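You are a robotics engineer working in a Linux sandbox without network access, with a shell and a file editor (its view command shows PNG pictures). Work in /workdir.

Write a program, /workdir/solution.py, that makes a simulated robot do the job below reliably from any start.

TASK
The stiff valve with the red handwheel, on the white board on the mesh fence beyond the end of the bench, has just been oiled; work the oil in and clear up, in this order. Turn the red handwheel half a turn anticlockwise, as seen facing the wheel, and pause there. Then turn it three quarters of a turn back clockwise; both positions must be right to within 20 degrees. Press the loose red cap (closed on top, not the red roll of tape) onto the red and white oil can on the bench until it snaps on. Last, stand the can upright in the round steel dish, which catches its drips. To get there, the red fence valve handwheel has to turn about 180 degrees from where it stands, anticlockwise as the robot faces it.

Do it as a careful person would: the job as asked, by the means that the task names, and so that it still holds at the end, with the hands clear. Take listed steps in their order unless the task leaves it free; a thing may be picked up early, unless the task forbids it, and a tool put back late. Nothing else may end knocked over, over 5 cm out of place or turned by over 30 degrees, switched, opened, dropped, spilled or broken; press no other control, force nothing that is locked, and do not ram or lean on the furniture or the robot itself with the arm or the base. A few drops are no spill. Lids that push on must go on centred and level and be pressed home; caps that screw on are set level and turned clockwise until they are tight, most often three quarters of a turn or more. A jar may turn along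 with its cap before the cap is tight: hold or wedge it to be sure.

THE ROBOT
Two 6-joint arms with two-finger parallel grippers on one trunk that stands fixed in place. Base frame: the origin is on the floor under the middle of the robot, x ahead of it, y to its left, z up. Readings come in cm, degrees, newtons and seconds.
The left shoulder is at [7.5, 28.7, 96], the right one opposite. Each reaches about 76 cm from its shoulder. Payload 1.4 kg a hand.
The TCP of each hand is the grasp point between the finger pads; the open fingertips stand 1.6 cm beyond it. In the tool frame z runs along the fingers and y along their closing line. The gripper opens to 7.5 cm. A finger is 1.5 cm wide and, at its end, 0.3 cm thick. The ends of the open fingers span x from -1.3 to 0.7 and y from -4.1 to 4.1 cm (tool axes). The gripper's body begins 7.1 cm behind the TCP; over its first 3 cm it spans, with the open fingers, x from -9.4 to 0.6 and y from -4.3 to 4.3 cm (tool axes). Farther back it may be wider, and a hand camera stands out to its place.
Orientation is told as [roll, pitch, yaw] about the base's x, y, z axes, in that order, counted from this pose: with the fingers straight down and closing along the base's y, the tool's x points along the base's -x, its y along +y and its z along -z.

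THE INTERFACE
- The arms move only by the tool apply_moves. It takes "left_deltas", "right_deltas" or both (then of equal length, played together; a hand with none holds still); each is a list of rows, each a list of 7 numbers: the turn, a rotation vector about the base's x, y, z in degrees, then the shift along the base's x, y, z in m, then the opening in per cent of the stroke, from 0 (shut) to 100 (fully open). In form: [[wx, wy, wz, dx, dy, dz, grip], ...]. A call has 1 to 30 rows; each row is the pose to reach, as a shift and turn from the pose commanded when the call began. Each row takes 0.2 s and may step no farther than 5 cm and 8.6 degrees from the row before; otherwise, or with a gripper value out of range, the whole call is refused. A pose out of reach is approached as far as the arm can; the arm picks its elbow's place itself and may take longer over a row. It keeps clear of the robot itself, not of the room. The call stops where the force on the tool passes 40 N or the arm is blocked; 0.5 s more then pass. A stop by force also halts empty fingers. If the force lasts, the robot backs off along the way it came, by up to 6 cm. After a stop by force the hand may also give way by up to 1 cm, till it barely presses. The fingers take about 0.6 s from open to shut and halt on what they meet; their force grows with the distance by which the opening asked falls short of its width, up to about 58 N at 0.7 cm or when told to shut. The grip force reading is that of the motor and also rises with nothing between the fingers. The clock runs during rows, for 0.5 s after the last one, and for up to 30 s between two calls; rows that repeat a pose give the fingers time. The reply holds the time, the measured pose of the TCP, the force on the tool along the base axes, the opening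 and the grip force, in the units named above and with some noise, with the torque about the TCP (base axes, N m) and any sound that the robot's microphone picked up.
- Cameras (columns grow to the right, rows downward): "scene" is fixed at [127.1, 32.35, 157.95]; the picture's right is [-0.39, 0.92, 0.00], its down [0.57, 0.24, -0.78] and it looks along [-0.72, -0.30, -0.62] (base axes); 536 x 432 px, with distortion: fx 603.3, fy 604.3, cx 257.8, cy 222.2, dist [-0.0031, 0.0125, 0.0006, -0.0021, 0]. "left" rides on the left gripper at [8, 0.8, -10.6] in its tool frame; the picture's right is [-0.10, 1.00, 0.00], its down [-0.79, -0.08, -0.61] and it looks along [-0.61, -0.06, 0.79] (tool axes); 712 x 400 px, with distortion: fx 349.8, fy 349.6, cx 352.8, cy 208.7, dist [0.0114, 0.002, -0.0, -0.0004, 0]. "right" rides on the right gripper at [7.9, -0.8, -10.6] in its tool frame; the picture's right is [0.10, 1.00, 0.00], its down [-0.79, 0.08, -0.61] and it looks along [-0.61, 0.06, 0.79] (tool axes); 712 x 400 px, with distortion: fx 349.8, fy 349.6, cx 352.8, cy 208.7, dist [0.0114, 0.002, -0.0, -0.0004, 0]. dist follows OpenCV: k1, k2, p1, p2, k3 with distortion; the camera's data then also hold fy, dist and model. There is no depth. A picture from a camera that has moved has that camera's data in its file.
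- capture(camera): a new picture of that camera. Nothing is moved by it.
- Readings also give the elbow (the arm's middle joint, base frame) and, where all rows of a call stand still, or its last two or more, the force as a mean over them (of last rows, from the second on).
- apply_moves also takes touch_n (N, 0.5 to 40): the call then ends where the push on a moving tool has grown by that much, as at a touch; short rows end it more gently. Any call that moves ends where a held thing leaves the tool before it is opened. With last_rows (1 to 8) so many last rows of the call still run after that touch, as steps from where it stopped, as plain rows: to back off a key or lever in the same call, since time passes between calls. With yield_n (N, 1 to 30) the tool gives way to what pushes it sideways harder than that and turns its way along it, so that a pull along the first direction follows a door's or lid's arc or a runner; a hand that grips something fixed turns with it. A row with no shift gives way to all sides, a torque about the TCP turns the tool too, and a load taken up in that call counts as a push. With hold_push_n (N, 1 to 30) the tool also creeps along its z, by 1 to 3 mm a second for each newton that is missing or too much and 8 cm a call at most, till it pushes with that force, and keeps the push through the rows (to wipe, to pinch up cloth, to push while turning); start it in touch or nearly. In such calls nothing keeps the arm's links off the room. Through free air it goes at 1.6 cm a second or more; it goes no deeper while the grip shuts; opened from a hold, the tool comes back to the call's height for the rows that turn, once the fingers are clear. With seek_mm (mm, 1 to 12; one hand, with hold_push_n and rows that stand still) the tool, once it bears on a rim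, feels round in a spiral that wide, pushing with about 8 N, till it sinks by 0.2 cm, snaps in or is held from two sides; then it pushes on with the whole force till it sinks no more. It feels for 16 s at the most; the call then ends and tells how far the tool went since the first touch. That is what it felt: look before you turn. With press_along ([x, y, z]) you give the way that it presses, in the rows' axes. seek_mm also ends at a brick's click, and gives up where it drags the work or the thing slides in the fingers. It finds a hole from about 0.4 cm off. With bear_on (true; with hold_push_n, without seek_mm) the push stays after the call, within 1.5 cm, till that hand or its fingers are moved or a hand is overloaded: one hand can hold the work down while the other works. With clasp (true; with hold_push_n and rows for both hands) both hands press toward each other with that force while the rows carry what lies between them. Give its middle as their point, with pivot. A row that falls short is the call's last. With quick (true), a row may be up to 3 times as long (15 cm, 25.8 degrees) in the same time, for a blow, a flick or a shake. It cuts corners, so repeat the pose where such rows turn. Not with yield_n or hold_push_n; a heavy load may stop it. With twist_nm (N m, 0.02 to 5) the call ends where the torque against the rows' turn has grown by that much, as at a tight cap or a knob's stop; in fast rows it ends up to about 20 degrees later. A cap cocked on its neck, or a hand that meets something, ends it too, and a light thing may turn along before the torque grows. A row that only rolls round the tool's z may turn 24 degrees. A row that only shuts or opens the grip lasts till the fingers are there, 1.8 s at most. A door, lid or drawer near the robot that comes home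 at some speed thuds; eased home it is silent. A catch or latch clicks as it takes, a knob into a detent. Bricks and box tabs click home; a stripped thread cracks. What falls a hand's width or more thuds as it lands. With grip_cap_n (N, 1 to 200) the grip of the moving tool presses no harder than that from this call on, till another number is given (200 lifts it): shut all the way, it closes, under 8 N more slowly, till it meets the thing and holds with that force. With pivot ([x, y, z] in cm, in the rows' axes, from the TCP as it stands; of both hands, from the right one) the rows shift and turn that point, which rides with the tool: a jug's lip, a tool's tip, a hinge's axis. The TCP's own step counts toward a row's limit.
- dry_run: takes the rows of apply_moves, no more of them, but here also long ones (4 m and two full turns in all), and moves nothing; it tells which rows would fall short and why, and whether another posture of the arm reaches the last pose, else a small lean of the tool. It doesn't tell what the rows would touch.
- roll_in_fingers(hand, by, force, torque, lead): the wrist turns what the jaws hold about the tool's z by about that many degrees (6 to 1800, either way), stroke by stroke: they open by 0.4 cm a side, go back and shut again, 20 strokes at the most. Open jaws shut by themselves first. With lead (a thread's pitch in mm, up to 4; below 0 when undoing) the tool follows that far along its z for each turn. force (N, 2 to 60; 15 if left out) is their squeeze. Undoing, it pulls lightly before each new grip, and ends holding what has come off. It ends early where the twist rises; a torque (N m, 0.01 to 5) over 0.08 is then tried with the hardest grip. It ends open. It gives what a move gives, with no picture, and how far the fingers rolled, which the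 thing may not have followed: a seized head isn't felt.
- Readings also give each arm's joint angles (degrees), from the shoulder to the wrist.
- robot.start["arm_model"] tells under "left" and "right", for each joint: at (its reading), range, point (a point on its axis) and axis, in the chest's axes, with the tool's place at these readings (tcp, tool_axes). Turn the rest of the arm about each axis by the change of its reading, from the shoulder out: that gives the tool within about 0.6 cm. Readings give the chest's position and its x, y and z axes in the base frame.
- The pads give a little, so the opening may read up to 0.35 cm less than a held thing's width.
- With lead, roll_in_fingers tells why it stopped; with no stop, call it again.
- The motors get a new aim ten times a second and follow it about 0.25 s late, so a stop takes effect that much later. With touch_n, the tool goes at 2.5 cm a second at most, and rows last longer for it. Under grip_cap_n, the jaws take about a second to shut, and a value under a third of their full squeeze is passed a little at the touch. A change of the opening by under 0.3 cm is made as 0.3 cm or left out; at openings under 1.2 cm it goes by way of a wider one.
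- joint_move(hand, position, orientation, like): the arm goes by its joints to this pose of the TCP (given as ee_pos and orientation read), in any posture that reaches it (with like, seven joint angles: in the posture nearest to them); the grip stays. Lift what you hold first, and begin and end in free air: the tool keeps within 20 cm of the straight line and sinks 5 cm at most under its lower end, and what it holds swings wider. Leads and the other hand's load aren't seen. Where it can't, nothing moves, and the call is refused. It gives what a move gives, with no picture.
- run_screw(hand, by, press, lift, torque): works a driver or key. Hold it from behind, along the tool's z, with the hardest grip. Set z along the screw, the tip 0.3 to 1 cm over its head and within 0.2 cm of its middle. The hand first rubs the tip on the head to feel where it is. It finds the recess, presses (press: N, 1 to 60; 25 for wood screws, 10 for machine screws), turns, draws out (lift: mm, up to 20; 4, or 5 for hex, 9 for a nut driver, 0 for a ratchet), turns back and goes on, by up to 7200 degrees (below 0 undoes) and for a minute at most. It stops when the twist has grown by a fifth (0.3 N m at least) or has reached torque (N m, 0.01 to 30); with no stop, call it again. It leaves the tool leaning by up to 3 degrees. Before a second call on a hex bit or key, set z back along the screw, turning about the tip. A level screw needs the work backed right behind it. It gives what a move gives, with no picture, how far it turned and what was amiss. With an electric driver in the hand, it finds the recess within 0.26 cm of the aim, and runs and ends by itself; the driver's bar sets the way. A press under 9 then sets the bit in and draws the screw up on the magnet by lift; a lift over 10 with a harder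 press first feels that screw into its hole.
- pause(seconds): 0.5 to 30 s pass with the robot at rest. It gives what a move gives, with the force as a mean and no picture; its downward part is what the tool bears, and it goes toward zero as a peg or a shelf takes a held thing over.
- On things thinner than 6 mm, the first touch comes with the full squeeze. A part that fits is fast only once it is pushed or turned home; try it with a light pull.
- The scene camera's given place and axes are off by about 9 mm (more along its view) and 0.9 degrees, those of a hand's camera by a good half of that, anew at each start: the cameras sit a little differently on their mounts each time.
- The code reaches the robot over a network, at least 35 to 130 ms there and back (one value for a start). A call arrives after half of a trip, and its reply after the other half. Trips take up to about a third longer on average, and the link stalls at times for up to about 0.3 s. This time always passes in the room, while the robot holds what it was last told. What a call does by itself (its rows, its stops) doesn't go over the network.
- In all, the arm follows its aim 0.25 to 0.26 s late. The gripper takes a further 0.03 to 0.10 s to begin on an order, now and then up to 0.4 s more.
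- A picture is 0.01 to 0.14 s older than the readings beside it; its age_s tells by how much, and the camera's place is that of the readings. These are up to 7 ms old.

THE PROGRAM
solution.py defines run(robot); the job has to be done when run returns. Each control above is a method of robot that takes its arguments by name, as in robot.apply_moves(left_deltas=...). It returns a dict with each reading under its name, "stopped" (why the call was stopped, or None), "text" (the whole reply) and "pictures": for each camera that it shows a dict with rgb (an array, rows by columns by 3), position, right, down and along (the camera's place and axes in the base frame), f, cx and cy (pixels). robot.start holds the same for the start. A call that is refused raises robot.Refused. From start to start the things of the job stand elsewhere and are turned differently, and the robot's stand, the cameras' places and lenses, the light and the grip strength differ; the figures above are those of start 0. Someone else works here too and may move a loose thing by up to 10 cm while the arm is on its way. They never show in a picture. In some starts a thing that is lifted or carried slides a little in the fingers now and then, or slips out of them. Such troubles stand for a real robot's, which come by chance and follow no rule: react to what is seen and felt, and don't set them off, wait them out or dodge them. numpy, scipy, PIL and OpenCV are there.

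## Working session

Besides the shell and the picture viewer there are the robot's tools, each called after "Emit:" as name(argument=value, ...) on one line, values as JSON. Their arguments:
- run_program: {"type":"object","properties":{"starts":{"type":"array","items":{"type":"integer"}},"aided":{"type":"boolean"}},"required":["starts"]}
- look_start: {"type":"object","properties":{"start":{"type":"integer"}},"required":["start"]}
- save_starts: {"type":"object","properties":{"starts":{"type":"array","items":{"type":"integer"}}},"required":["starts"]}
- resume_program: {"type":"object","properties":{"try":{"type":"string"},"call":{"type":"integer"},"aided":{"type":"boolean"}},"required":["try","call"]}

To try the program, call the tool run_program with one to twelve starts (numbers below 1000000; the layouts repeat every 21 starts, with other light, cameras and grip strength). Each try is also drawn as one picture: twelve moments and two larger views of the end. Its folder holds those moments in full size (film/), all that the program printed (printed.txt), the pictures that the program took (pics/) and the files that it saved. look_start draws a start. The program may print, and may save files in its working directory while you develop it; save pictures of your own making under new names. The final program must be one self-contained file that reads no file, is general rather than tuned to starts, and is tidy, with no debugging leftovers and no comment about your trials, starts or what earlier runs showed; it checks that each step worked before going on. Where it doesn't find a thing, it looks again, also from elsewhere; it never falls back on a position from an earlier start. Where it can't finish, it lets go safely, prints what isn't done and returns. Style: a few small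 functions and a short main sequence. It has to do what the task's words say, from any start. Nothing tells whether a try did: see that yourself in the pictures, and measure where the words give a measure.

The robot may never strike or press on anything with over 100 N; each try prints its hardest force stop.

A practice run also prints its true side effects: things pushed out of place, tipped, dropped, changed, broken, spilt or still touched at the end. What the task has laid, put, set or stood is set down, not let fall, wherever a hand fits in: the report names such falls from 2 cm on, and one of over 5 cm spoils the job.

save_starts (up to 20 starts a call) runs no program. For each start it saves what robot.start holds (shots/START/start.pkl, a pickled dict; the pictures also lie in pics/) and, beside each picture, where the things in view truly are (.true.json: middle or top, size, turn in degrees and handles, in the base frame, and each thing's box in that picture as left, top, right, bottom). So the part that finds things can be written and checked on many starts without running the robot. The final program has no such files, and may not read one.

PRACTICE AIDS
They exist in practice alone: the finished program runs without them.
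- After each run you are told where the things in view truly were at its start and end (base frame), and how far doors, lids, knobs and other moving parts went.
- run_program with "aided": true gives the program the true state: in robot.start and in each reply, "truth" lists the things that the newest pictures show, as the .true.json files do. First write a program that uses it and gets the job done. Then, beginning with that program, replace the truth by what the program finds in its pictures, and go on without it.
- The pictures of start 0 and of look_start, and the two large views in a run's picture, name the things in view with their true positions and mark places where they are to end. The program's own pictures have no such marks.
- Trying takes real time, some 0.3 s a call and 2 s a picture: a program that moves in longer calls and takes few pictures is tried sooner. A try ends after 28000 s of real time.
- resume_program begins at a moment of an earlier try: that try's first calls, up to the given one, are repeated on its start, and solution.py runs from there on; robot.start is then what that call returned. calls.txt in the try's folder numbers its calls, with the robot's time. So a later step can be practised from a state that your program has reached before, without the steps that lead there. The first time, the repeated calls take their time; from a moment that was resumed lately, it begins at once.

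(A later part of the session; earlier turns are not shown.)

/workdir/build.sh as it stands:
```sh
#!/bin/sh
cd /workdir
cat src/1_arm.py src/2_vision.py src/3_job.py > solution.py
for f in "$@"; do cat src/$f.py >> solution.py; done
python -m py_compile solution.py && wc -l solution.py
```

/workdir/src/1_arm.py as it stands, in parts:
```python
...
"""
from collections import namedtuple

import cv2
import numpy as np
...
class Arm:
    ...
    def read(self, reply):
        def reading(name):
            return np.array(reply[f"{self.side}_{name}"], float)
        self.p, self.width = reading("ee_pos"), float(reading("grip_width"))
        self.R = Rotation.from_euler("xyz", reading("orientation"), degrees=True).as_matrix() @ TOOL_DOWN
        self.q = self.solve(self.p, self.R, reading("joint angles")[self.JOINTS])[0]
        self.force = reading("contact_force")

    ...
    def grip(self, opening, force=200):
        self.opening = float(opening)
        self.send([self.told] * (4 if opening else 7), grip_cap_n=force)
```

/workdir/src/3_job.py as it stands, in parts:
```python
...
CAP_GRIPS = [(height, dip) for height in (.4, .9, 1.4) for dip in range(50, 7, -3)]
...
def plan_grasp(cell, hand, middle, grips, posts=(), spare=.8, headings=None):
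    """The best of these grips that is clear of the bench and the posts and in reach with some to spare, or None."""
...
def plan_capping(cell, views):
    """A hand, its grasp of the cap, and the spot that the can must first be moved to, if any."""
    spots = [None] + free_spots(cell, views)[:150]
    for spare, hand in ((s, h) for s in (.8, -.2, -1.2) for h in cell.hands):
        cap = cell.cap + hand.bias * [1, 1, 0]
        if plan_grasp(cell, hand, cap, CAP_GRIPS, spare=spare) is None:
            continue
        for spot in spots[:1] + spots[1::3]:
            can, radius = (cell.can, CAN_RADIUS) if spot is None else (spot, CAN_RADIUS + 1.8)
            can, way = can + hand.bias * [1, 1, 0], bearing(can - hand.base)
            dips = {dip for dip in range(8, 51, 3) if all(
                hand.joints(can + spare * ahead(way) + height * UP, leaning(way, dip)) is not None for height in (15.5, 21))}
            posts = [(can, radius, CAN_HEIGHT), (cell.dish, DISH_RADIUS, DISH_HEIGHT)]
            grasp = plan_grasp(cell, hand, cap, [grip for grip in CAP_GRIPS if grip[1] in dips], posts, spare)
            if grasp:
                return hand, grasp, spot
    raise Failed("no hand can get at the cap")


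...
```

```bash
cd /workdir; cat src/hooks.py src/novalve.py; cat tmp/t17.py tmp/views.py tmp/load.py tmp/lay.py
```

```text
# ---- practice hooks
import pickle, functools, traceback
np.set_printoptions(precision=2, suppress=True, linewidth=220)
LOG = open("log.txt", "w"); STATE = dict(truth={}, n=0, t=0, views=[])
def log(*a): print("%6.1f" % STATE["t"], *a, file=LOG, flush=True)
def note(reply):
    STATE["t"] = reply.get("time_s", STATE["t"])
    for l in reply.get("text", "").split("\n"):
        if l.startswith(("heard", "stopped")): log("   !!", l)
    for t in reply.get("truth") or []:
        k = {"lid": "cap", "penetrating oil can": "can", "steel parts dish": "dish", "red fence valve handwheel": "wheel"}.get(t["name"])
        if k: STATE["truth"][k] = t
def T(*ks): return " ".join(f"{k}={STATE['truth'][k]['centre']}" + (f"@{STATE['truth'][k]['now']}" if k == "wheel" else "") for k in ks if k in STATE["truth"])
class Spy:
    def __init__(s, robot): s.r = robot; s.start = robot.start; s.Refused = robot.Refused; note(robot.start)
    def __getattr__(s, k):
        def call(**a):
            r = getattr(s.r, k)(**a); note(r); STATE["n"] += 1; return r
        return call
def short(x):
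    if isinstance(x, Grasp): return f"Grasp(h{x.heading:.0f} dip{x.dip} z{x.offset[2]})"
    if isinstance(x, Arm): return x.side
    if isinstance(x, Cap): return f"Cap({x.middle} tilt{x.axes[:2,2]*57.3} m{x.match:.2f})"
    if isinstance(x, Wheel): return f"Wheel({x.middle} {x.lobes%60:.1f} m{x.match:.2f})"
    if isinstance(x, tuple): return "(" + ", ".join(map(short, x)) + ")"
    if isinstance(x, list): return f"[{len(x)}]"
    if isinstance(x, float): return "%.2f" % x
    return str(x)[:60] if isinstance(x, (np.ndarray, str, bool, int, type(None), np.bool_)) else "."
def trace(owner, name, *truths):
    f = owner[name] if isinstance(owner, dict) else getattr(owner, name)
    @functools.wraps(f)
    def g(*a, **k):
        try: r = f(*a, **k)
        except Exception as e:
            log(f"#{STATE['n']}", name, "RAISED", repr(e)[:150]); raise
        h = next((x for x in a if isinstance(x, Arm)), None)
        log(f"#{STATE['n']}", name, *[x for x in a if isinstance(x, str)], "->", short(r), f"| {h.side[0]} p{h.p} w{h.width} F{h.force} trim{h.trim.round(1)}" if h else "", "|", T(*truths)); return r
    owner.__setitem__(name, g) if isinstance(owner, dict) else setattr(owner, name, g)
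G = globals()
for n, ts in dict(see_wheel=["wheel"], turn_wheel=["wheel"], cap_near=["cap"], can_near=["can"], plan_capping=[], lift_can=['can'], set_down=['can','dish'], take=["cap", "can"], sink=["cap", "can"],
                  press=["cap", "can"], withdraw=["cap", "can"], seat_cap=["cap", "can"], bench_edge=[], **G.get("EXTRA", {})).items():
    if n in G: trace(G, n, *ts)
trace(Cell, "find", "cap", "can", "dish"); trace(Arm, "grip", "cap", "can")
_look = Hand.look
def look(s):
    v = _look(s); STATE["views"].append(dict(n=STATE["n"], side=s.side, rgb=v.rgb.astype(np.uint8), K=v.K, place=v.place, axes=v.axes, hidden=np.packbits(v.hidden), tool=v.tool, p=s.p, width=s.width, truth=dict(STATE["truth"])))
    return v
Hand.look = look
_run = run
def run(robot):
    try: _run(Spy(robot))
    except Exception: traceback.print_exc(limit=-4)
    pickle.dump(STATE["views"], open("views.pkl", "wb"))

def work_valve(cell):
    lookout(cell.right, "fence"); cell.right.look(); return True
exec(open('tmp/load.py').read());exec(open('src/3_job.py').read())
ims=[]
for name,V,w,cap,can,dish,room,H in data():
    c=Cell.__new__(Cell);c.room=room;c.directions=[ahead(room+t) for t in(0,90,180,270)];c.left,c.right=c.hands=[H['left'],H['right']];c.edges=[]
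    vs=V[1:4]
    for n in('cap','can','dish'): setattr(c,n,c.find(n,vs))
    c.measure_bench(vs);t=time.time();sp=free_spots(c,vs)
    try: h,g,spot=plan_capping(c,vs);r=(h.side,'sw%.0f'%(g.heading-bearing(cap-h.base)),g.dip,float(g.offset[2]),None if spot is None else (spot-c.can)[:2])
    except Failed as e: r=e
    print(name,(c.cap-cap)[:2],(c.can-can)[:2],(c.dish-dish)[:2],len(sp),r,'%.1fs'%(time.time()-t))
    if name in('start4','start6','start0'):
        v=V[3];im=v.rgb[...,::-1].astype(np.uint8).copy()
        for q in v.pixels(np.array(sp)): cv2.circle(im,tuple(q.astype(int)),1,(0,255,0),-1)
        ims.append(cv2.resize(im,(600,480)))
cv2.imwrite('tmp/m.png',np.hstack(ims))
exec(open('tmp/load.py').read())
def views(run):
    out=[]
    for d in pickle.load(open(f'runs/{run}/views.pkl','rb')):
        K=d['K'];v=View(dict(f=K[0,0],fy=K[1,1],cx=K[0,2],cy=K[1,2],rgb=d['rgb'],position=d['place'],right=d['axes'][:,0],down=d['axes'][:,1],along=d['axes'][:,2]))
        v.hidden=np.unpackbits(d['hidden'])[:v.grey.size].reshape(v.grey.shape)>0;vars(v).update({k:d[k] for k in('n','side','tool','p','width','truth')});out.append(v)
    return out
def show(vs,n=3,sc=.8,marks=None):
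    ims=[]
    for i,v in enumerate(vs):
        im=(255*(v.rgb[...,::-1]/255)**.7).astype(np.uint8).copy()
        for q in getattr(v,'marks',[]): cv2.circle(im,tuple((q*16).round().astype(int)),20,(0,255,0),-1,cv2.LINE_AA,4)
        im=cv2.resize(im,None,fx=sc,fy=sc,interpolation=cv2.INTER_AREA);cv2.putText(im,f'#{v.n} {v.side}',(4,14),0,.5,(0,255,255),1);ims.append(im)
    while len(ims)%n: ims.append(ims[0]*0)
    cv2.imwrite('tmp/m.png',np.vstack([np.hstack(ims[i:i+n]) for i in range(0,len(ims),n)]))
for f in ('1_arm','2_vision'): exec(open(f'src/{f}.py').read())
import pickle,time,glob,sys
np.set_printoptions(precision=2,suppress=True,linewidth=200)
def tr(x,n): return [np.array(t['centre']) for t in x if n in t['name']][0]
def data():
  for f in sorted(glob.glob('runs/014_*/data.pkl')):
    d=pickle.load(open(f,'rb'))
    class Rb: start=d['start']
    T=d['start']['truth'];w=tr(T,'handwheel');cap=w+[25.6,39.8,5.9];can=tr(T,'oil can');dish=tr(T,'dish')
    room=bearing(room_axes(View(d['start']['pictures']['scene']),range(0,90,10))[:,0])
    H={s:Hand(Rb,s,room) for s in('left','right')};V=[]
    for x in d['shots']:
        v=View(x['pic'])
        if x['cam']!='scene':
            h=H[x['cam']];h.p,h.R=x['p'],x['R'];h.levelled(v)
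        else: v.axes=rotation(room*UP)@room_axes(v,[room]).T@v.axes
        V.append(v)
    yield f[9:-9],V,w,cap,can,dish,room,H
import json,glob,numpy as np
for s in range(21):
    T={}
    for f in glob.glob(f'shots/{s}/pics/*.true.json')+glob.glob(f'shots/{s+21}/pics/*.true.json'):
        t=json.load(open(f)); t=t['things'] if isinstance(t,dict) else t
        for x in t: T.setdefault(x['name'],x)
    g=lambda n:[np.array(v.get('centre',v.get('top')))[:2] for k,v in T.items() if n in k][0]
    w=g('handwheel');cap=w+[25.6,39.8];can=g('oil can');d=g('dish')
    rl=lambda p:np.linalg.norm(p-[6,30]);rr=lambda p:np.linalg.norm(p-[6,-30])
    u=np.array([-1,1])/2**.5;n=np.array([1,1])/2**.5
    print(s,'cap',cap.round(1),'L%.0f R%.0f'%(rl(cap),rr(cap)),'can',can,'L%.0f R%.0f'%(rl(can),rr(can)),'u,n %.1f %.1f'%((can-cap)@u,(can-cap)@n),'dish',d,'L%.0f'%rl(d),'u,n %.1f %.1f'%((d-cap)@u,(d-cap)@n),'can-dish %.1f'%np.linalg.norm(d-can))
print([(k,v.get('centre'),v.get('size')) for k,v in T.items()],cap)
```

```bash
cd /workdir; python - <<'E'
s=open('src/3_job.py').read()
s=s.replace("""    for spare, hand in ((s, h) for s in (.8, -.2, -1.2) for h in cell.hands):
        cap = cell.cap + hand.bias * [1, 1, 0]
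        if plan_grasp(cell, hand, cap, CAP_GRIPS, spare=spare) is None:
            continue
""","""    for (flattest, spare), hand in product([(32, .8), (26, .8), (8, .8), (8, -.2), (8, -1.2)], cell.hands):
        cap, grips = cell.cap + hand.bias * [1, 1, 0], [grip for grip in CAP_GRIPS if grip[1] >= flattest]
        if plan_grasp(cell, hand, cap, grips, spare=spare) is None:
            continue
""").replace("[grip for grip in CAP_GRIPS if grip[1] in dips], posts, spare)","[grip for grip in grips if grip[1] in dips], posts, spare)")
open('src/3_job.py','w').write(s)
s=open('src/1_arm.py').read()
s=s.replace("from collections import namedtuple\n","from collections import namedtuple\nfrom itertools import product\n")
open('src/1_arm.py','w').write(s)
E
python tmp/t17.py; python tmp/lay.py; ./build.sh novalve hooks
```

```text
start0 [0.16 0.25] [0.26 0.36] [-0.07  0.41] 62 ('right', 'sw0', 35, 0.4, None) 1.2s
start1 [-0.24  0.24] [0.45 0.86] [0.14 0.81] 108 ('left', 'sw0', 47, 0.4, None) 0.1s
start11 [-0.35  0.02] [-0.16 -0.36] [-0.32 -0.57] 69 ('left', 'sw30', 35, 0.4, array([-3.,  6.])) 0.8s
start2 [-0.05 -0.38] [ 0.37 -0.51] [0.84 0.09] 20 ('left', 'sw40', 35, 0.4, None) 0.1s
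start3 [-0.26  0.32] [-0.19  0.49] [-0.04  0.35] 68 ('left', 'sw30', 32, 0.4, None) 0.6s
start4 [0.42 1.25] [0.27 0.53] [0.06 0.21] 72 ('left', 'sw11', 35, 0.9, array([-4.5, 10.5])) 2.6s
start5 [0.02 0.5 ] [0.05 0.32] [-0.24  0.03] 86 ('left', 'sw0', 44, 0.4, None) 0.2s
start6 [0.76 0.27] [0.57 0.23] [0.49 0.23] 15 ('left', 'sw20', 47, 0.4, array([3., 6.])) 0.2s
start7 [-0.58  0.33] [-0.03  0.29] [ 0.02 -0.06] 48 ('left', 'sw30', 38, 0.4, None) 0.2s
start8 [-0.66  0.13] [-0.49  0.2 ] [-0.19  0.02] 6 ('left', 'sw10', 47, 0.4, None) 0.1s
start9 [ 0.87 -0.29] [ 0.72 -0.31] [ 0.43 -0.39] 89 ('left', 'sw10', 41, 0.4, None) 0.3s
0 cap [70.1 -2.1] L72 R70 can [57.3  8.3] L56 R64 u,n 16.4 -1.7 dish [47.7 17.3] L44 u,n 29.6 -2.1 can-dish 13.2
1 cap [70.1 12. ] L67 R77 can [64.4 31.3] L58 R85 u,n 17.7 9.6 dish [45.7 33.7] L40 u,n 32.6 -1.9 can-dish 18.9
2 cap [66.5  1.4] L67 R68 can [57.2 11.1] L55 R66 u,n 13.4 0.3 dish [52.8 28.3] L47 u,n 28.7 9.3 can-dish 17.8
3 cap [70.1  5. ] L69 R73 can [60.5 15.5] L56 R71 u,n 14.2 0.6 dish [48.2 31.2] L42 u,n 34.0 3.0 can-dish 19.9
4 cap [70.1  5. ] L69 R73 can [65.1 11.2] L62 R72 u,n 7.9 0.8 dish [53.1 36.3] L48 u,n 34.2 10.1 can-dish 27.8
5 cap [70.1 12. ] L67 R77 can [62.3 26.4] L56 R80 u,n 15.7 4.7 dish [51.9 43.6] L48 u,n 35.2 9.5 can-dish 20.1
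6 cap [66.5  8.5] L64 R72 can [60.5 15.8] L56 R71 u,n 9.4 0.9 dish [48.8 25.9] L43 u,n 24.8 -0.2 can-dish 15.5
7 cap [70.1 12. ] L67 R77 can [60.7 22.6] L55 R76 u,n 14.1 0.8 dish [50.7 36.3] L45 u,n 30.9 3.5 can-dish 17.0
8 cap [70.1 12. ] L67 R77 can [63.3 24.8] L58 R79 u,n 13.9 4.2 dish [57.1 37.6] L52 u,n 27.3 8.9 can-dish 14.2
9 cap [66.5  1.4] L67 R68 can [53.  16.8] L49 R66 u,n 20.4 1.3 dish [46.2 30.4] L40 u,n 34.9 6.2 can-dish 15.2
10 cap [66.5  8.5] L64 R72 can [48.8 20.8] L44 R66 u,n 21.2 -3.8 dish [49.6 41.6] L45 u,n 35.4 11.5 can-dish 20.8
11 cap [70.1  5. ] L69 R73 can [64.4 12. ] L61 R72 u,n 9.0 0.9 dish [54.6 35.8] L49 u,n 32.7 10.8 can-dish 25.7
12 cap [66.5  1.4] L67 R68 can [60.2 13.1] L57 R69 u,n 12.7 3.8 dish [62.5 32. ] L57 u,n 24.5 18.8 can-dish 19.0
13 cap [66.5  1.4] L67 R68 can [57.  19.2] L52 R71 u,n 19.3 5.9 dish [47.  32.2] L41 u,n 35.6 8.0 can-dish 16.4
14 cap [66.5  8.5] L64 R72 can [61.2 15.2] L57 R71 u,n 8.5 1.0 dish [50.3 29.9] L44 u,n 26.6 3.7 can-dish 18.3
15 cap [70.1  5. ] L69 R73 can [57.6 21.8] L52 R73 u,n 20.7 3.0 dish [62.7 36.3] L57 u,n 27.4 16.9 can-dish 15.4
16 cap [70.1  5. ] L69 R73 can [56.6 13.6] L53 R67 u,n 15.6 -3.5 dish [53.3 34.4] L48 u,n 32.7 8.9 can-dish 21.1
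17 cap [73.6  1.4] L73 R75 can [65.3 12. ] L62 R73 u,n 13.4 1.6 dish [51.7 26.8] L46 u,n 33.4 2.5 can-dish 20.1
18 cap [73.6  1.4] L73 R75 can [62.4 16.1] L58 R73 u,n 18.3 2.5 dish [54.  31.7] L48 u,n 35.3 7.6 can-dish 17.7
19 cap [66.5  8.5] L64 R72 can [60.  20.1] L55 R74 u,n 12.8 3.6 dish [43.6 31.6] L38 u,n 32.5 0.1 can-dish 20.0
20 cap [70.1  5. ] L69 R73 can [64.4 11.9] L61 R72 u,n 8.9 0.8 dish [57.7 33.4] L52 u,n 28.8 11.3 can-dish 22.5
[('red fence valve handwheel', [44.5, -34.8, 68.4], None), ('penetrating oil can', [64.4, 11.9, 80.1], [6.6, 6.6, 16.2]), ('steel parts dish', [57.7, 33.4, 74.1], [15.0, 14.6, 4.2]), ('red tie tab', [56.1, -36.6, 76.9], None)] [70.1  5. ]
1051 solution.py
```

Emit:
run_program(starts=[1,5,0,4], aided=true)

```text
start 1: the program ran to its end; ended at 213 s after 215 calls; force stops 0; side effects: none; picture: runs/016_start1/film.png
truly, at the start (base frame, cm): red fence valve handwheel middle [44.5, -27.8, 68.4], turned to 360.0 degrees (shut 0.0, open 1440.0); penetrating oil can middle [64.4, 31.3, 80.1], turned -114.0 degrees; steel parts dish middle [45.7, 33.7, 74.1], turned -46.0 degrees; red tie tab middle [56.1, -29.5, 76.9], turned to -0.0 degrees (shut 0.0, open 25.0)
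truly, at the end (base frame, cm): red fence valve handwheel middle [44.5, -27.8, 68.4], turned to 360.0 degrees (shut 0.0, open 1440.0); penetrating oil can middle [64.5, 31.2, 80.1], turned -114.0 degrees; steel parts dish middle [45.7, 33.7, 74.1], turned -46.0 degrees; lid middle [64.5, 31.2, 87.3], turned 151.0 degrees; brass test port cap middle [82.9, 19.0, 78.9], turned 135.0 degrees; white valve adapter middle [72.6, 54.7, 74.8], turned -150.0 degrees; copper elbow middle [60.1, 60.1, 73.2], turned 135.0 degrees; green bench valve handwheel middle [90.9, 42.1, 80.6], turned to 0.0 degrees (shut 0.0, open 1440.0); copper elbow middle [68.6, 68.6, 73.2], turned 135.0 degrees
truly, parts that move: red fence valve handwheel turns from 0 (shut) to 1440 (open) degrees: 360 at the start, 360 to 360 on the way, 360 at the end; red tie tab turns from 0 (shut) to 25 (open) degrees: -0 at the start, -0 to -0 on the way, -0 at the end; yellow cable tie tail turns from 0 (shut) to 30 (open) degrees: -0 at the start, -0 to -0 on the way, -0 at the end; green bench valve handwheel turns from 0 (shut) to 1440 (open) degrees: 0 at the start, 0 to 0 on the way, 0 at the end; fittings drawer slides from 0 (shut) to 340 (open) mm: 0 at the start, 0 to 0 on the way, 0 at the end
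Starting over: the cap is not where it was.
Starting over: the cap is not where it was.
Starting over: the cap is not where it was.
Starting over: the cap is not where it was.
Starting over: the cap is not where it was.
Starting over: the cap is not where it was.
Starting over: the cap is not where it was.
Starting over: the cap is not where it was.
Not done: standing the can in the dish

start 5: the program ran to its end; ended at 340 s after 328 calls; force stops 0; side effects: none; picture: runs/016_start5/film.png
truly, at the start (base frame, cm): red fence valve handwheel middle [44.5, -27.8, 68.4], turned to 360.0 degrees (shut 0.0, open 1440.0); penetrating oil can middle [62.3, 26.4, 80.1], turned -33.0 degrees; steel parts dish middle [51.9, 43.6, 74.1], turned -104.0 degrees; red tie tab middle [56.1, -29.5, 76.9], turned to -0.0 degrees (shut 0.0, open 25.0)
truly, at the end (base frame, cm): penetrating oil can middle [63.2, 26.6, 80.1], turned -38.0 degrees; steel parts dish middle [51.9, 43.6, 74.1], turned -104.0 degrees; lid middle [63.2, 26.6, 87.3], turned 143.0 degrees; brass test port cap middle [82.9, 18.9, 78.9], turned 135.0 degrees; white valve adapter middle [71.7, 47.7, 74.8], turned -150.0 degrees; green bench valve handwheel middle [90.9, 42.1, 80.6], turned to 0.0 degrees (shut 0.0, open 1440.0); copper elbow middle [60.1, 60.1, 73.2], turned 135.0 degrees
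truly, parts that move: red fence valve handwheel turns from 0 (shut) to 1440 (open) degrees: 360 at the start, 360 to 360 on the way, 360 at the end; red tie tab turns from 0 (shut) to 25 (open) degrees: -0 at the start, -0 to -0 on the way, -0 at the end; yellow cable tie tail turns from 0 (shut) to 30 (open) degrees: -0 at the start, -0 to -0 on the way, -0 at the end; green bench valve handwheel turns from 0 (shut) to 1440 (open) degrees: 0 at the start, 0 to 0 on the way, 0 at the end; fittings drawer slides from 0 (shut) to 340 (open) mm: 0 at the start, 0 to 0 on the way, 0 at the end
Starting over: stopped in row 2 (left hand): the arm was blocked; the commanded pose is now the measured one.
Starting over: stopped in row 2 (left hand): the arm was blocked; the commanded pose is now the measured one.
Starting over: stopped in row 1 (left hand): the arm was blocked; the commanded pose is now the measured one.
Not done: capping the can, standing the can in the dish

start 0: the program ran to its end; ended at 99 s after 90 calls; force stops 0; side effects: oil spray/cap is still touched; picture: runs/016_start0/film.png
truly, at the start (base frame, cm): red fence valve handwheel middle [44.5, -41.9, 68.4], turned to 360.0 degrees (shut 0.0, open 1440.0); penetrating oil can middle [57.3, 8.3, 80.1], turned 115.0 degrees; steel parts dish middle [47.7, 17.3, 74.1], turned 135.0 degrees; red tie tab middle [56.1, -43.7, 76.9], turned to -0.0 degrees (shut 0.0, open 25.0)
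truly, at the end (base frame, cm): red fence valve handwheel middle [44.5, -41.9, 68.4], turned to 360.0 degrees (shut 0.0, open 1440.0); penetrating oil can middle [57.3, 8.3, 80.1], turned 115.0 degrees; steel parts dish middle [47.7, 17.3, 74.1], turned 135.0 degrees; lid middle [35.1, -9.8, 95.7], turned 160.0 degrees; copper elbow middle [60.1, 46.0, 73.2], turned 135.0 degrees; red tie tab middle [56.1, -43.7, 76.9], turned to -0.0 degrees (shut 0.0, open 25.0)
truly, parts that move: red fence valve handwheel turns from 0 (shut) to 1440 (open) degrees: 360 at the start, 360 to 360 on the way, 360 at the end; red tie tab turns from 0 (shut) to 25 (open) degrees: -0 at the start, -0 to -0 on the way, -0 at the end; green bench valve handwheel turns from 0 (shut) to 1440 (open) degrees: 0 at the start, 0 to 0 on the way, 0 at the end
Starting over: the cap is not in the hand.
The right hand is not clear: the right arm can't reach [67.  1. 95.].
Starting over: the right arm can't reach [ 50. -14. 103.].
The right hand is not clear: the right arm can't reach [69. -3. 95.].
Starting over: the right arm can't reach [ 50. -14. 103.].
The right hand is not clear: the right arm can't reach [68. -3. 95.].
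Starting over: the right arm can't reach [ 50. -14. 103.].
The right hand is not clear: the right arm can't reach [68. -3. 95.].
Starting over: the right arm can't reach [ 50. -14. 103.].
The right hand is not clear: the right arm can't reach [69. -3. 95.].
Starting over: the right arm can't reach [ 50. -14. 103.].
The right hand is not clear: the right arm can't reach [69. -3. 95.].
Starting over: the right arm can't reach [ 50. -14. 103.].
The right hand is not clear: the right arm can't reach [69. -3. 95.].
Starting over: the right arm can't reach [ 50. -14. 103.].
The right hand is not clear: the right arm can't reach [68. -3. 95.].
Not done: capping the can, standing the can in the dish

start 4: the program ran to its end; ended at 213 s after 162 calls; force stops 0; side effects: none; picture: runs/016_start4/film.png
truly, at the start (base frame, cm): red fence valve handwheel middle [44.5, -34.8, 68.4], turned to 360.0 degrees (shut 0.0, open 1440.0); penetrating oil can middle [65.1, 11.2, 80.1], turned 135.0 degrees; steel parts dish middle [53.1, 36.3, 74.1], turned -22.0 degrees; red tie tab middle [56.1, -36.6, 76.9], turned to -0.0 degrees (shut 0.0, open 25.0)
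truly, at the end (base frame, cm): red fence valve handwheel middle [44.5, -34.8, 68.4], turned to 360.0 degrees (shut 0.0, open 1440.0); penetrating oil can middle [58.7, 21.7, 80.1], turned 143.0 degrees; steel parts dish middle [53.1, 36.3, 74.1], turned -22.0 degrees; lid middle [70.0, 4.9, 74.3], turned 135.0 degrees; brass test port cap middle [82.9, 11.9, 78.9], turned 135.0 degrees; red tie tab middle [56.1, -36.6, 76.9], turned to -0.0 degrees (shut 0.0, open 25.0)
truly, parts that move: red fence valve handwheel turns from 0 (shut) to 1440 (open) degrees: 360 at the start, 360 to 360 on the way, 360 at the end; red tie tab turns from 0 (shut) to 25 (open) degrees: -0 at the start, -0 to -0 on the way, -0 at the end; yellow cable tie tail turns from 0 (shut) to 30 (open) degrees: -0 at the start, -0 to -0 on the way, -0 at the end; green bench valve handwheel turns from 0 (shut) to 1440 (open) degrees: 0 at the start, 0 to 0 on the way, 0 at the end; fittings drawer slides from 0 (shut) to 340 (open) mm: 0 at the start, 0 to 0 on the way, 0 at the end
Starting over: the cap is not where it was.
Starting over: the cap is not where it was.
Starting over: the cap is not where it was.
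Starting over: the cap is not where it was.
Starting over: the right arm can't reach [72.  7. 77.].
Starting over: the cap is not where it was.
Starting over: the cap is not where it was.
Not done: capping the can, standing the can in the dish
```

```bash
cd /workdir; for s in 1 5; do echo == $s; cut -c1-230 runs/016_start$s/log.txt | head -60; done
```

```text
== 1
   7.8 #7 find cap -> [70.06 12.13 74.3 ]  | can=[64.4, 31.3, 80.1] dish=[45.7, 33.7, 74.1]
   7.8 #7 find can -> [64.96 32.02 72.  ]  | can=[64.4, 31.3, 80.1] dish=[45.7, 33.7, 74.1]
   7.8 #7 find dish -> [46.26 34.64 72.  ]  | can=[64.4, 31.3, 80.1] dish=[45.7, 33.7, 74.1]
   7.8 #7 bench_edge -> None  | 
   7.8 #7 bench_edge -> [65.43  7.57 72.  ]  | 
   7.8 #7 plan_capping -> (left, Grasp(h-16 dip47 z0.4), None)  | 
  13.2 #11 find cap -> [70.58 12.84 74.3 ]  | cap=[70.0, 12.0, 74.3] can=[64.4, 31.3, 80.1] dish=[45.7, 33.7, 74.1]
  13.2 #11 find can -> [65.36 32.78 72.  ]  | cap=[70.0, 12.0, 74.3] can=[64.4, 31.3, 80.1] dish=[45.7, 33.7, 74.1]
  17.8 #14 cap_near -> Cap([68.64 12.11 75.2 ] tilt[0. 0.] m0.95)  | cap=[70.0, 12.0, 74.3]
  19.6 #17 cap_near -> Cap([68.61 12.05 75.24] tilt[0. 0.] m0.95)  | cap=[70.0, 12.0, 74.3]
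  23.8 #19 grip -> None | l p[68.4  12.09 75.71] w6.4 F[-1.1  1.   1.3] trim[ 0.2  0.7  0.1 -0.4  0.1  0.4] | cap=[70.2, 12.4, 74.3] can=[64.4, 31.3, 80.1]
  23.8 #19 take -> None | l p[68.4  12.09 75.71] w6.4 F[-1.1  1.   1.3] trim[ 0.2  0.7  0.1 -0.4  0.1  0.4] | cap=[70.2, 12.4, 74.3] can=[64.4, 31.3, 80.1]
  27.0 #22 cap_near -> Cap([64.87 13.64 92.74] tilt[1.92 0.07] m0.96)  | cap=[66.3, 13.4, 91.5]
  29.9 #26 find can -> [65.4  32.84 72.  ]  | cap=[55.0, 31.0, 92.0] can=[64.4, 31.3, 80.1] dish=[45.7, 33.7, 74.1]
  32.9 #29 can_near -> [63.7  31.61 72.34]  | can=[64.4, 31.3, 80.1]
  40.8 #37 cap_near -> Cap([63.7  31.76 91.87] tilt[1.   0.16] m0.95)  | cap=[65.1, 31.3, 90.7]
  40.8 #37 can_near -> [64.09 31.75 72.39]  | can=[64.4, 31.3, 80.1]
  42.8 #40 cap_near -> Cap([63.94 31.82 89.83] tilt[-4.94  2.93] m0.76)  | cap=[65.5, 31.4, 89.0]
  42.8 #40 can_near -> [63.24 31.68 72.48]  | can=[64.4, 31.3, 80.1]
  46.1 #44 cap_near -> Cap([63.41 31.66 89.21] tilt[ 4.09 -3.13] m0.98)  | cap=[64.7, 31.5, 88.1]
  46.1 #44 can_near -> [63.29 31.46 72.64]  | can=[64.4, 31.3, 80.1]
  53.8 #53 sink -> time_s: 53.8
left_ee_pos: [62.87, 31.11, 88.91]
left_orienta | l p[62.87 31.11 88.91] w6.4 F[ 1.7 -1.  -2. ] trim[ 0.  -1.3  0.7 -0.1 -0.2  0.4] | cap=[64.5, 31.2, 87.4] can=[64.5, 31.2, 80.1]
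  53.8 #53 seat_cap -> None | l p[62.87 31.11 88.91] w6.4 F[ 1.7 -1.  -2. ] trim[ 0.  -1.3  0.7 -0.1 -0.2  0.4] | cap=[64.5, 31.2, 87.4] can=[64.5, 31.2, 80.1]
  61.2    !! heard: snap
  62.8 #61 press -> True | l p[62.87 30.94 88.73] w6.4 F[-8.3  0.  -1.9] trim[ 0.1 -0.4 -0.2 -1.  -0.2 -0.1] | cap=[64.5, 31.2, 87.3] can=[64.5, 31.2, 80.1]
  64.4 #62 grip -> None | l p[63.18 30.96 88.98] w7.49 F[-2.4  0.9 -0.5] trim[ 0.1 -0.4 -0.2 -1.  -0.2 -0.1] | cap=[64.5, 31.2, 87.3] can=[64.5, 31.2, 80.1]
  67.0 #64 withdraw -> None | l p[58.87 30.81 94.83] w7.49 F[ 1.8  0.5 -2.6] trim[ 0.1 -0.4 -0.2 -1.  -0.2 -0.1] | cap=[64.5, 31.2, 87.3] can=[64.5, 31.2, 80.1]
  70.4 #69 find cap -> [64.79 31.79 87.3 ]  | cap=[64.5, 31.2, 87.3] can=[64.5, 31.2, 80.1] dish=[45.7, 33.7, 74.1]
  70.4 #69 find dish -> [46.09 34.76 72.  ]  | cap=[64.5, 31.2, 87.3] can=[64.5, 31.2, 80.1] dish=[45.7, 33.7, 74.1]
  74.4 #73 find can -> [65.83 33.29 72.  ]  | cap=[64.5, 31.2, 87.3] can=[64.5, 31.2, 80.1] dish=[45.7, 33.7, 74.1]
  78.0 #76 cap_near -> Cap([63.03 31.6  87.95] tilt[0. 0.] m0.50)  | cap=[64.5, 31.2, 87.3]
  80.6 #80 cap_near -> None  | cap=[64.5, 31.2, 87.3]
  80.6 #80 take RAISED Failed('the cap is not where it was')
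  80.6 #80 lift_can RAISED Failed('the cap is not where it was')
  82.2 #81 grip -> None | l p[58.73 31.47 84.47] w7.49 F[-1.6  0.4  0.4] trim[-0.1  0.4 -0.3 -0.5 -0.2 -0.2] | cap=[64.5, 31.2, 87.3] can=[64.5, 31.2, 80.1]
  85.2 #83 withdraw -> None | l p[54.41 31.32 94.38] w7.49 F[-0.5  0.1 -4.2] trim[-0.1  0.4 -0.3 -0.5 -0.2 -0.2] | cap=[64.5, 31.2, 87.3] can=[64.5, 31.2, 80.1]
  88.6 #88 find cap -> [64.83 31.81 87.3 ]  | cap=[64.5, 31.2, 87.3] can=[64.5, 31.2, 80.1] dish=[45.7, 33.7, 74.1]
  88.6 #88 find dish -> [46.08 34.7  72.  ]  | cap=[64.5, 31.2, 87.3] can=[64.5, 31.2, 80.1] dish=[45.7, 33.7, 74.1]
  92.7 #92 find can -> [65.8  33.32 72.  ]  | cap=[64.5, 31.2, 87.3] can=[64.5, 31.2, 80.1] dish=[45.7, 33.7, 74.1]
  96.4 #95 cap_near -> Cap([63.04 31.62 87.96] tilt[0. 0.] m0.51)  | cap=[64.5, 31.2, 87.3]
  98.2 #98 cap_near -> None  | cap=[64.5, 31.2, 87.3]
  98.2 #98 take RAISED Failed('the cap is not where it was')
  98.2 #98 lift_can RAISED Failed('the cap is not where it was')
  99.8 #99 grip -> None | l p[58.84 31.59 84.52] w7.49 F[-2.6 -1.1  2.6] trim[-0.   0.5 -0.4 -0.5  0.6  0. ] | cap=[64.5, 31.2, 87.3] can=[64.5, 31.2, 80.1]
 102.8 #101 withdraw -> None | l p[54.45 31.51 94.25] w7.49 F[-0.2  0.2 -3.3] trim[-0.   0.5 -0.4 -0.5  0.6  0. ] | cap=[64.5, 31.2, 87.3] can=[64.5, 31.2, 80.1]
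 106.2 #106 find cap -> [64.95 31.85 87.3 ]  | cap=[64.5, 31.2, 87.3] can=[64.5, 31.2, 80.1] dish=[45.7, 33.7, 74.1]
 106.2 #106 find dish -> [46.26 34.65 72.  ]  | cap=[64.5, 31.2, 87.3] can=[64.5, 31.2, 80.1] dish=[45.7, 33.7, 74.1]
 110.1 #110 find can -> [65.88 33.35 72.  ]  | cap=[64.5, 31.2, 87.3] can=[64.5, 31.2, 80.1] dish=[45.7, 33.7, 74.1]
 113.7 #113 cap_near -> Cap([63.02 31.67 87.93] tilt[0. 0.] m0.51)  | cap=[64.5, 31.2, 87.3]
 117.1 #118 cap_near -> None  | cap=[64.5, 31.2, 87.3]
 117.1 #118 take RAISED Failed('the cap is not where it was')
 117.1 #118 lift_can RAISED Failed('the cap is not where it was')
 118.6 #119 grip -> None | l p[58.88 31.53 84.51] w7.49 F[-0.5  0.4  1.4] trim[ 0.2  0.4  0.1 -0.3  0.3  0.1] | cap=[64.5, 31.2, 87.3] can=[64.5, 31.2, 80.1]
 121.7 #121 withdraw -> None | l p[54.09 31.34 93.95] w7.49 F[-1.   0.2 -3.4] trim[ 0.2  0.4  0.1 -0.3  0.3  0.1] | cap=[64.5, 31.2, 87.3] can=[64.5, 31.2, 80.1]
 125.1 #126 find cap -> [65.17 31.94 87.3 ]  | cap=[64.5, 31.2, 87.3] can=[64.5, 31.2, 80.1] dish=[45.7, 33.7, 74.1]
 125.1 #126 find dish -> [46.37 34.77 72.  ]  | cap=[64.5, 31.2, 87.3] can=[64.5, 31.2, 80.1] dish=[45.7, 33.7, 74.1]
 129.1 #130 find can -> [65.75 33.27 72.  ]  | cap=[64.5, 31.2, 87.3] can=[64.5, 31.2, 80.1] dish=[45.7, 33.7, 74.1]
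 132.7 #133 cap_near -> Cap([62.89 31.39 87.83] tilt[0. 0.] m0.52)  | cap=[64.5, 31.2, 87.3]
== 5
   7.9 #7 find cap -> [69.98 12.59 74.3 ]  | can=[62.3, 26.4, 80.1] dish=[51.9, 43.6, 74.1]
   7.9 #7 find can -> [62.02 26.64 72.  ]  | can=[62.3, 26.4, 80.1] dish=[51.9, 43.6, 74.1]
   7.9 #7 find dish -> [51.61 43.63 72.  ]  | can=[62.3, 26.4, 80.1] dish=[51.9, 43.6, 74.1]
   7.9 #7 bench_edge -> None  | 
   7.9 #7 bench_edge -> [64.77  7.2  72.  ]  | 
   7.9 #7 plan_capping -> (left, Grasp(h-15 dip44 z0.4), None)  | 
  13.5 #11 find cap -> [69.88 12.39 74.3 ]  | cap=[70.0, 12.0, 74.3] can=[62.3, 26.4, 80.1] dish=[51.9, 43.6, 74.1]
  13.5 #11 find can -> [61.98 26.37 72.  ]  | cap=[70.0, 12.0, 74.3] can=[62.3, 26.4, 80.1] dish=[51.9, 43.6, 74.1]
  18.2 #14 cap_near -> Cap([70.79 12.14 73.6 ] tilt[0. 0.] m0.95)  | cap=[70.0, 12.0, 74.3]
  20.1 #17 cap_near -> Cap([70.82 12.15 73.63] tilt[0. 0.] m0.70)  | cap=[70.0, 12.0, 74.3]
  28.5 #24 grip -> None | l p[71.01 11.97 74.98] w6.43 F[-1.2  0.7  0.9] trim[ 0.1 -0.1 -0.5 -0.3 -0.1 -0.1] | cap=[70.3, 11.8, 74.9] can=[62.3, 26.4, 80.1]
  28.5 #24 take -> None | l p[71.01 11.97 74.98] w6.43 F[-1.2  0.7  0.9] trim[ 0.1 -0.1 -0.5 -0.3 -0.1 -0.1] | cap=[70.3, 11.8, 74.9] can=[62.3, 26.4, 80.1]
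  32.1 #27 cap_near -> Cap([67.   13.19 94.17] tilt[0.47 0.  ] m0.95)  | cap=[66.3, 12.9, 94.6]
  34.8 #31 find can -> [62.3  26.08 72.  ]  | cap=[52.8, 26.4, 94.7] can=[62.3, 26.4, 80.1] dish=[51.9, 43.6, 74.1]
  36.7 #33 can_near -> [63.77 26.79 70.59]  | can=[62.3, 26.4, 80.1]
  44.7 #41 cap_near -> Cap([63.66 26.83 90.26] tilt[ 1.19 -0.1 ] m0.87)  | cap=[63.1, 26.4, 90.8]
  44.7 #41 can_near -> None  | can=[62.3, 26.4, 80.1]
  46.7 #44 cap_near -> Cap([63.79 26.87 88.11] tilt[-3.5   0.39] m0.90)  | cap=[63.2, 26.4, 88.8]
  46.7 #44 can_near -> [63.23 26.77 70.89]  | can=[62.3, 26.4, 80.1]
  49.4 #48 cap_near -> Cap([63.29 26.81 87.59] tilt[0.58 0.73] m0.95)  | cap=[62.7, 26.6, 88.1]
  49.4 #48 can_near -> [63.13 26.56 70.97]  | can=[62.3, 26.4, 80.1]
  56.7 #57 sink -> time_s: 56.7
left_ee_pos: [63.08, 26.58, 87.5]
left_orientat | l p[63.08 26.58 87.5 ] w6.43 F[ 4.7 -1.  -0.2] trim[ 0.1 -0.8  0.2  0.2 -0.3 -0. ] | cap=[62.5, 26.4, 87.5] can=[62.4, 26.5, 80.1]
  56.7 #57 seat_cap -> None | l p[63.08 26.58 87.5 ] w6.43 F[ 4.7 -1.  -0.2] trim[ 0.1 -0.8  0.2  0.2 -0.3 -0. ] | cap=[62.5, 26.4, 87.5] can=[62.4, 26.5, 80.1]
  65.2    !! heard: snap
  65.2    !! stopped in row 2 (left hand): the arm was blocked; the commanded pose is now the measured one
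  65.2 #65 press RAISED Failed('stopped in row 2 (left hand): the arm was blocked; the commanded pose is now the measured one')
  66.7 #66 grip -> None | l p[63.03 26.57 87.16] w7.49 F[-1.4  0.4  0. ] trim[0. 0. 0. 0. 0. 0.] | cap=[62.4, 26.6, 87.3] can=[62.4, 26.6, 80.1]
  69.5 #68 withdraw -> None | l p[58.17 26.95 93.5 ] w7.49 F[-0.6 -0.1 -2.9] trim[0. 0. 0. 0. 0. 0.] | cap=[62.4, 26.6, 87.3] can=[62.4, 26.6, 80.1]
  73.1 #73 find cap -> [62.16 26.76 87.3 ]  | cap=[62.4, 26.6, 87.3] can=[62.4, 26.6, 80.1] dish=[51.9, 43.6, 74.1]
  73.1 #73 find can -> [62.32 26.88 72.  ]  | cap=[62.4, 26.6, 87.3] can=[62.4, 26.6, 80.1] dish=[51.9, 43.6, 74.1]
  73.1 #73 find dish -> [51.63 43.38 72.  ]  | cap=[62.4, 26.6, 87.3] can=[62.4, 26.6, 80.1] dish=[51.9, 43.6, 74.1]
  77.7 #77 find can -> [62.18 26.79 72.  ]  | cap=[62.4, 26.6, 87.3] can=[62.4, 26.6, 80.1] dish=[51.9, 43.6, 74.1]
  80.7 #80 cap_near -> Cap([63.09 26.97 86.7 ] tilt[0. 0.] m0.93)  | cap=[62.4, 26.6, 87.3]
  82.6 #83 cap_near -> Cap([63.07 26.93 86.65] tilt[0. 0.] m0.94)  | cap=[62.4, 26.6, 87.3]
  90.8 #90 grip -> None | l p[62.62 26.98 87.23] w6.46 F[-0.9  0.  -0.6] trim[-0.2 -1.3  0.4 -1.5 -0.2 -0. ] | cap=[62.3, 26.6, 87.3] can=[62.3, 26.6, 80.1]
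  90.8 #90 take -> None | l p[62.62 26.98 87.23] w6.46 F[-0.9  0.  -0.6] trim[-0.2 -1.3  0.4 -1.5 -0.2 -0. ] | cap=[62.3, 26.6, 87.3] can=[62.3, 26.6, 80.1]
 105.3 #103 press -> False | l p[63.11 27.01 87.29] w6.46 F[10.2  0.2  2.3] trim[-0.1 -0.7 -0.  -3.9 -0.3  0.1] | cap=[62.8, 26.6, 87.3] can=[62.8, 26.6, 80.1]
 106.9 #104 grip -> None | l p[63.47 26.94 87.43] w7.49 F[-1.8  0.5 -0.6] trim[-0.1 -0.7 -0.  -3.9 -0.3  0.1] | cap=[62.9, 26.5, 87.3] can=[62.9, 26.5, 80.1]
 109.7 #106 withdraw -> None | l p[59.39 27.14 94.66] w7.49 F[-1.3 -0.6 -3.1] trim[-0.1 -0.7 -0.  -3.9 -0.3  0.1] | cap=[62.9, 26.5, 87.3] can=[62.9, 26.5, 80.1]
 113.3 #111 find cap -> [62.46 26.65 87.3 ]  | cap=[62.9, 26.5, 87.3] can=[62.9, 26.5, 80.1] dish=[51.9, 43.6, 74.1]
 113.3 #111 find can -> [62.48 26.72 72.  ]  | cap=[62.9, 26.5, 87.3] can=[62.9, 26.5, 80.1] dish=[51.9, 43.6, 74.1]
 113.3 #111 find dish -> [51.55 43.47 72.  ]  | cap=[62.9, 26.5, 87.3] can=[62.9, 26.5, 80.1] dish=[51.9, 43.6, 74.1]
 117.7 #115 find can -> [62.82 26.87 72.  ]  | cap=[62.9, 26.5, 87.3] can=[62.9, 26.5, 80.1] dish=[51.9, 43.6, 74.1]
 120.8 #118 cap_near -> Cap([63.46 26.92 86.7 ] tilt[0. 0.] m0.94)  | cap=[62.9, 26.5, 87.3]
 124.6 #123 cap_near -> Cap([63.46 26.93 86.69] tilt[0. 0.] m0.91)  | cap=[62.9, 26.5, 87.3]
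 128.7 #125 grip -> None | l p[63.24 26.97 87.06] w6.43 F[-3.1  0.3  0.5] trim[-0.1  0.4 -0.1 -1.5  0.4  0.5] | cap=[62.9, 26.5, 87.3] can=[62.9, 26.5, 80.1]
 128.7 #125 take -> None | l p[63.24 26.97 87.06] w6.43 F[-3.1  0.3  0.5] trim[-0.1  0.4 -0.1 -1.5  0.4  0.5] | cap=[62.9, 26.5, 87.3] can=[62.9, 26.5, 80.1]
 142.6 #138 press -> False | l p[63.28 26.9  87.07] w6.4 F[4.6 0.4 1.4] trim[-0.1  0.1  0.8 -3.4 -0.1 -0.5] | cap=[62.9, 26.5, 87.3] can=[62.9, 26.6, 80.1]
 144.2 #139 grip -> None | l p[63.3  26.91 87.05] w7.49 F[-6.6  0.1  0.5] trim[-0.1  0.1  0.8 -3.4 -0.1 -0.5] | cap=[62.9, 26.6, 87.3] can=[62.9, 26.6, 80.1]
 146.9 #141 withdraw -> None | l p[59.09 27.14 93.48] w7.49 F[-7.  -0.6 -4.5] trim[-0.1  0.1  0.8 -3.4 -0.1 -0.5] | cap=[62.9, 26.6, 87.3] can=[62.9, 26.6, 80.1]
 150.5 #146 find cap -> [62.59 26.71 87.3 ]  | cap=[62.9, 26.6, 87.3] can=[62.9, 26.6, 80.1] dish=[51.9, 43.6, 74.1]
 150.5 #146 find can -> [62.75 26.89 72.  ]  | cap=[62.9, 26.6, 87.3] can=[62.9, 26.6, 80.1] dish=[51.9, 43.6, 74.1]
 150.5 #146 find dish -> [51.56 43.46 72.  ]  | cap=[62.9, 26.6, 87.3] can=[62.9, 26.6, 80.1] dish=[51.9, 43.6, 74.1]
 155.1 #150 find can -> [62.44 26.5  72.  ]  | cap=[62.9, 26.6, 87.3] can=[62.9, 26.6, 80.1] dish=[51.9, 43.6, 74.1]
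 159.1 #154 cap_near -> Cap([63.53 27.   86.66] tilt[0. 0.] m0.94)  | cap=[62.9, 26.6, 87.3]
 162.0 #158 cap_near -> Cap([63.5  26.96 86.68] tilt[0. 0.] m0.94)  | cap=[62.9, 26.6, 87.3]
 166.9 #161 grip -> None | l p[63.26 27.03 87.18] w6.4 F[-0.9  0.4  0.6] trim[-0.1  0.6 -0.7 -1.  -0.   0.2] | cap=[62.9, 26.7, 87.3] can=[62.9, 26.6, 80.1]
 166.9 #161 take -> None | l p[63.26 27.03 87.18] w6.4 F[-0.9  0.4  0.6] trim[-0.1  0.6 -0.7 -1.  -0.   0.2] | cap=[62.9, 26.7, 87.3] can=[62.9, 26.6, 80.1]
```

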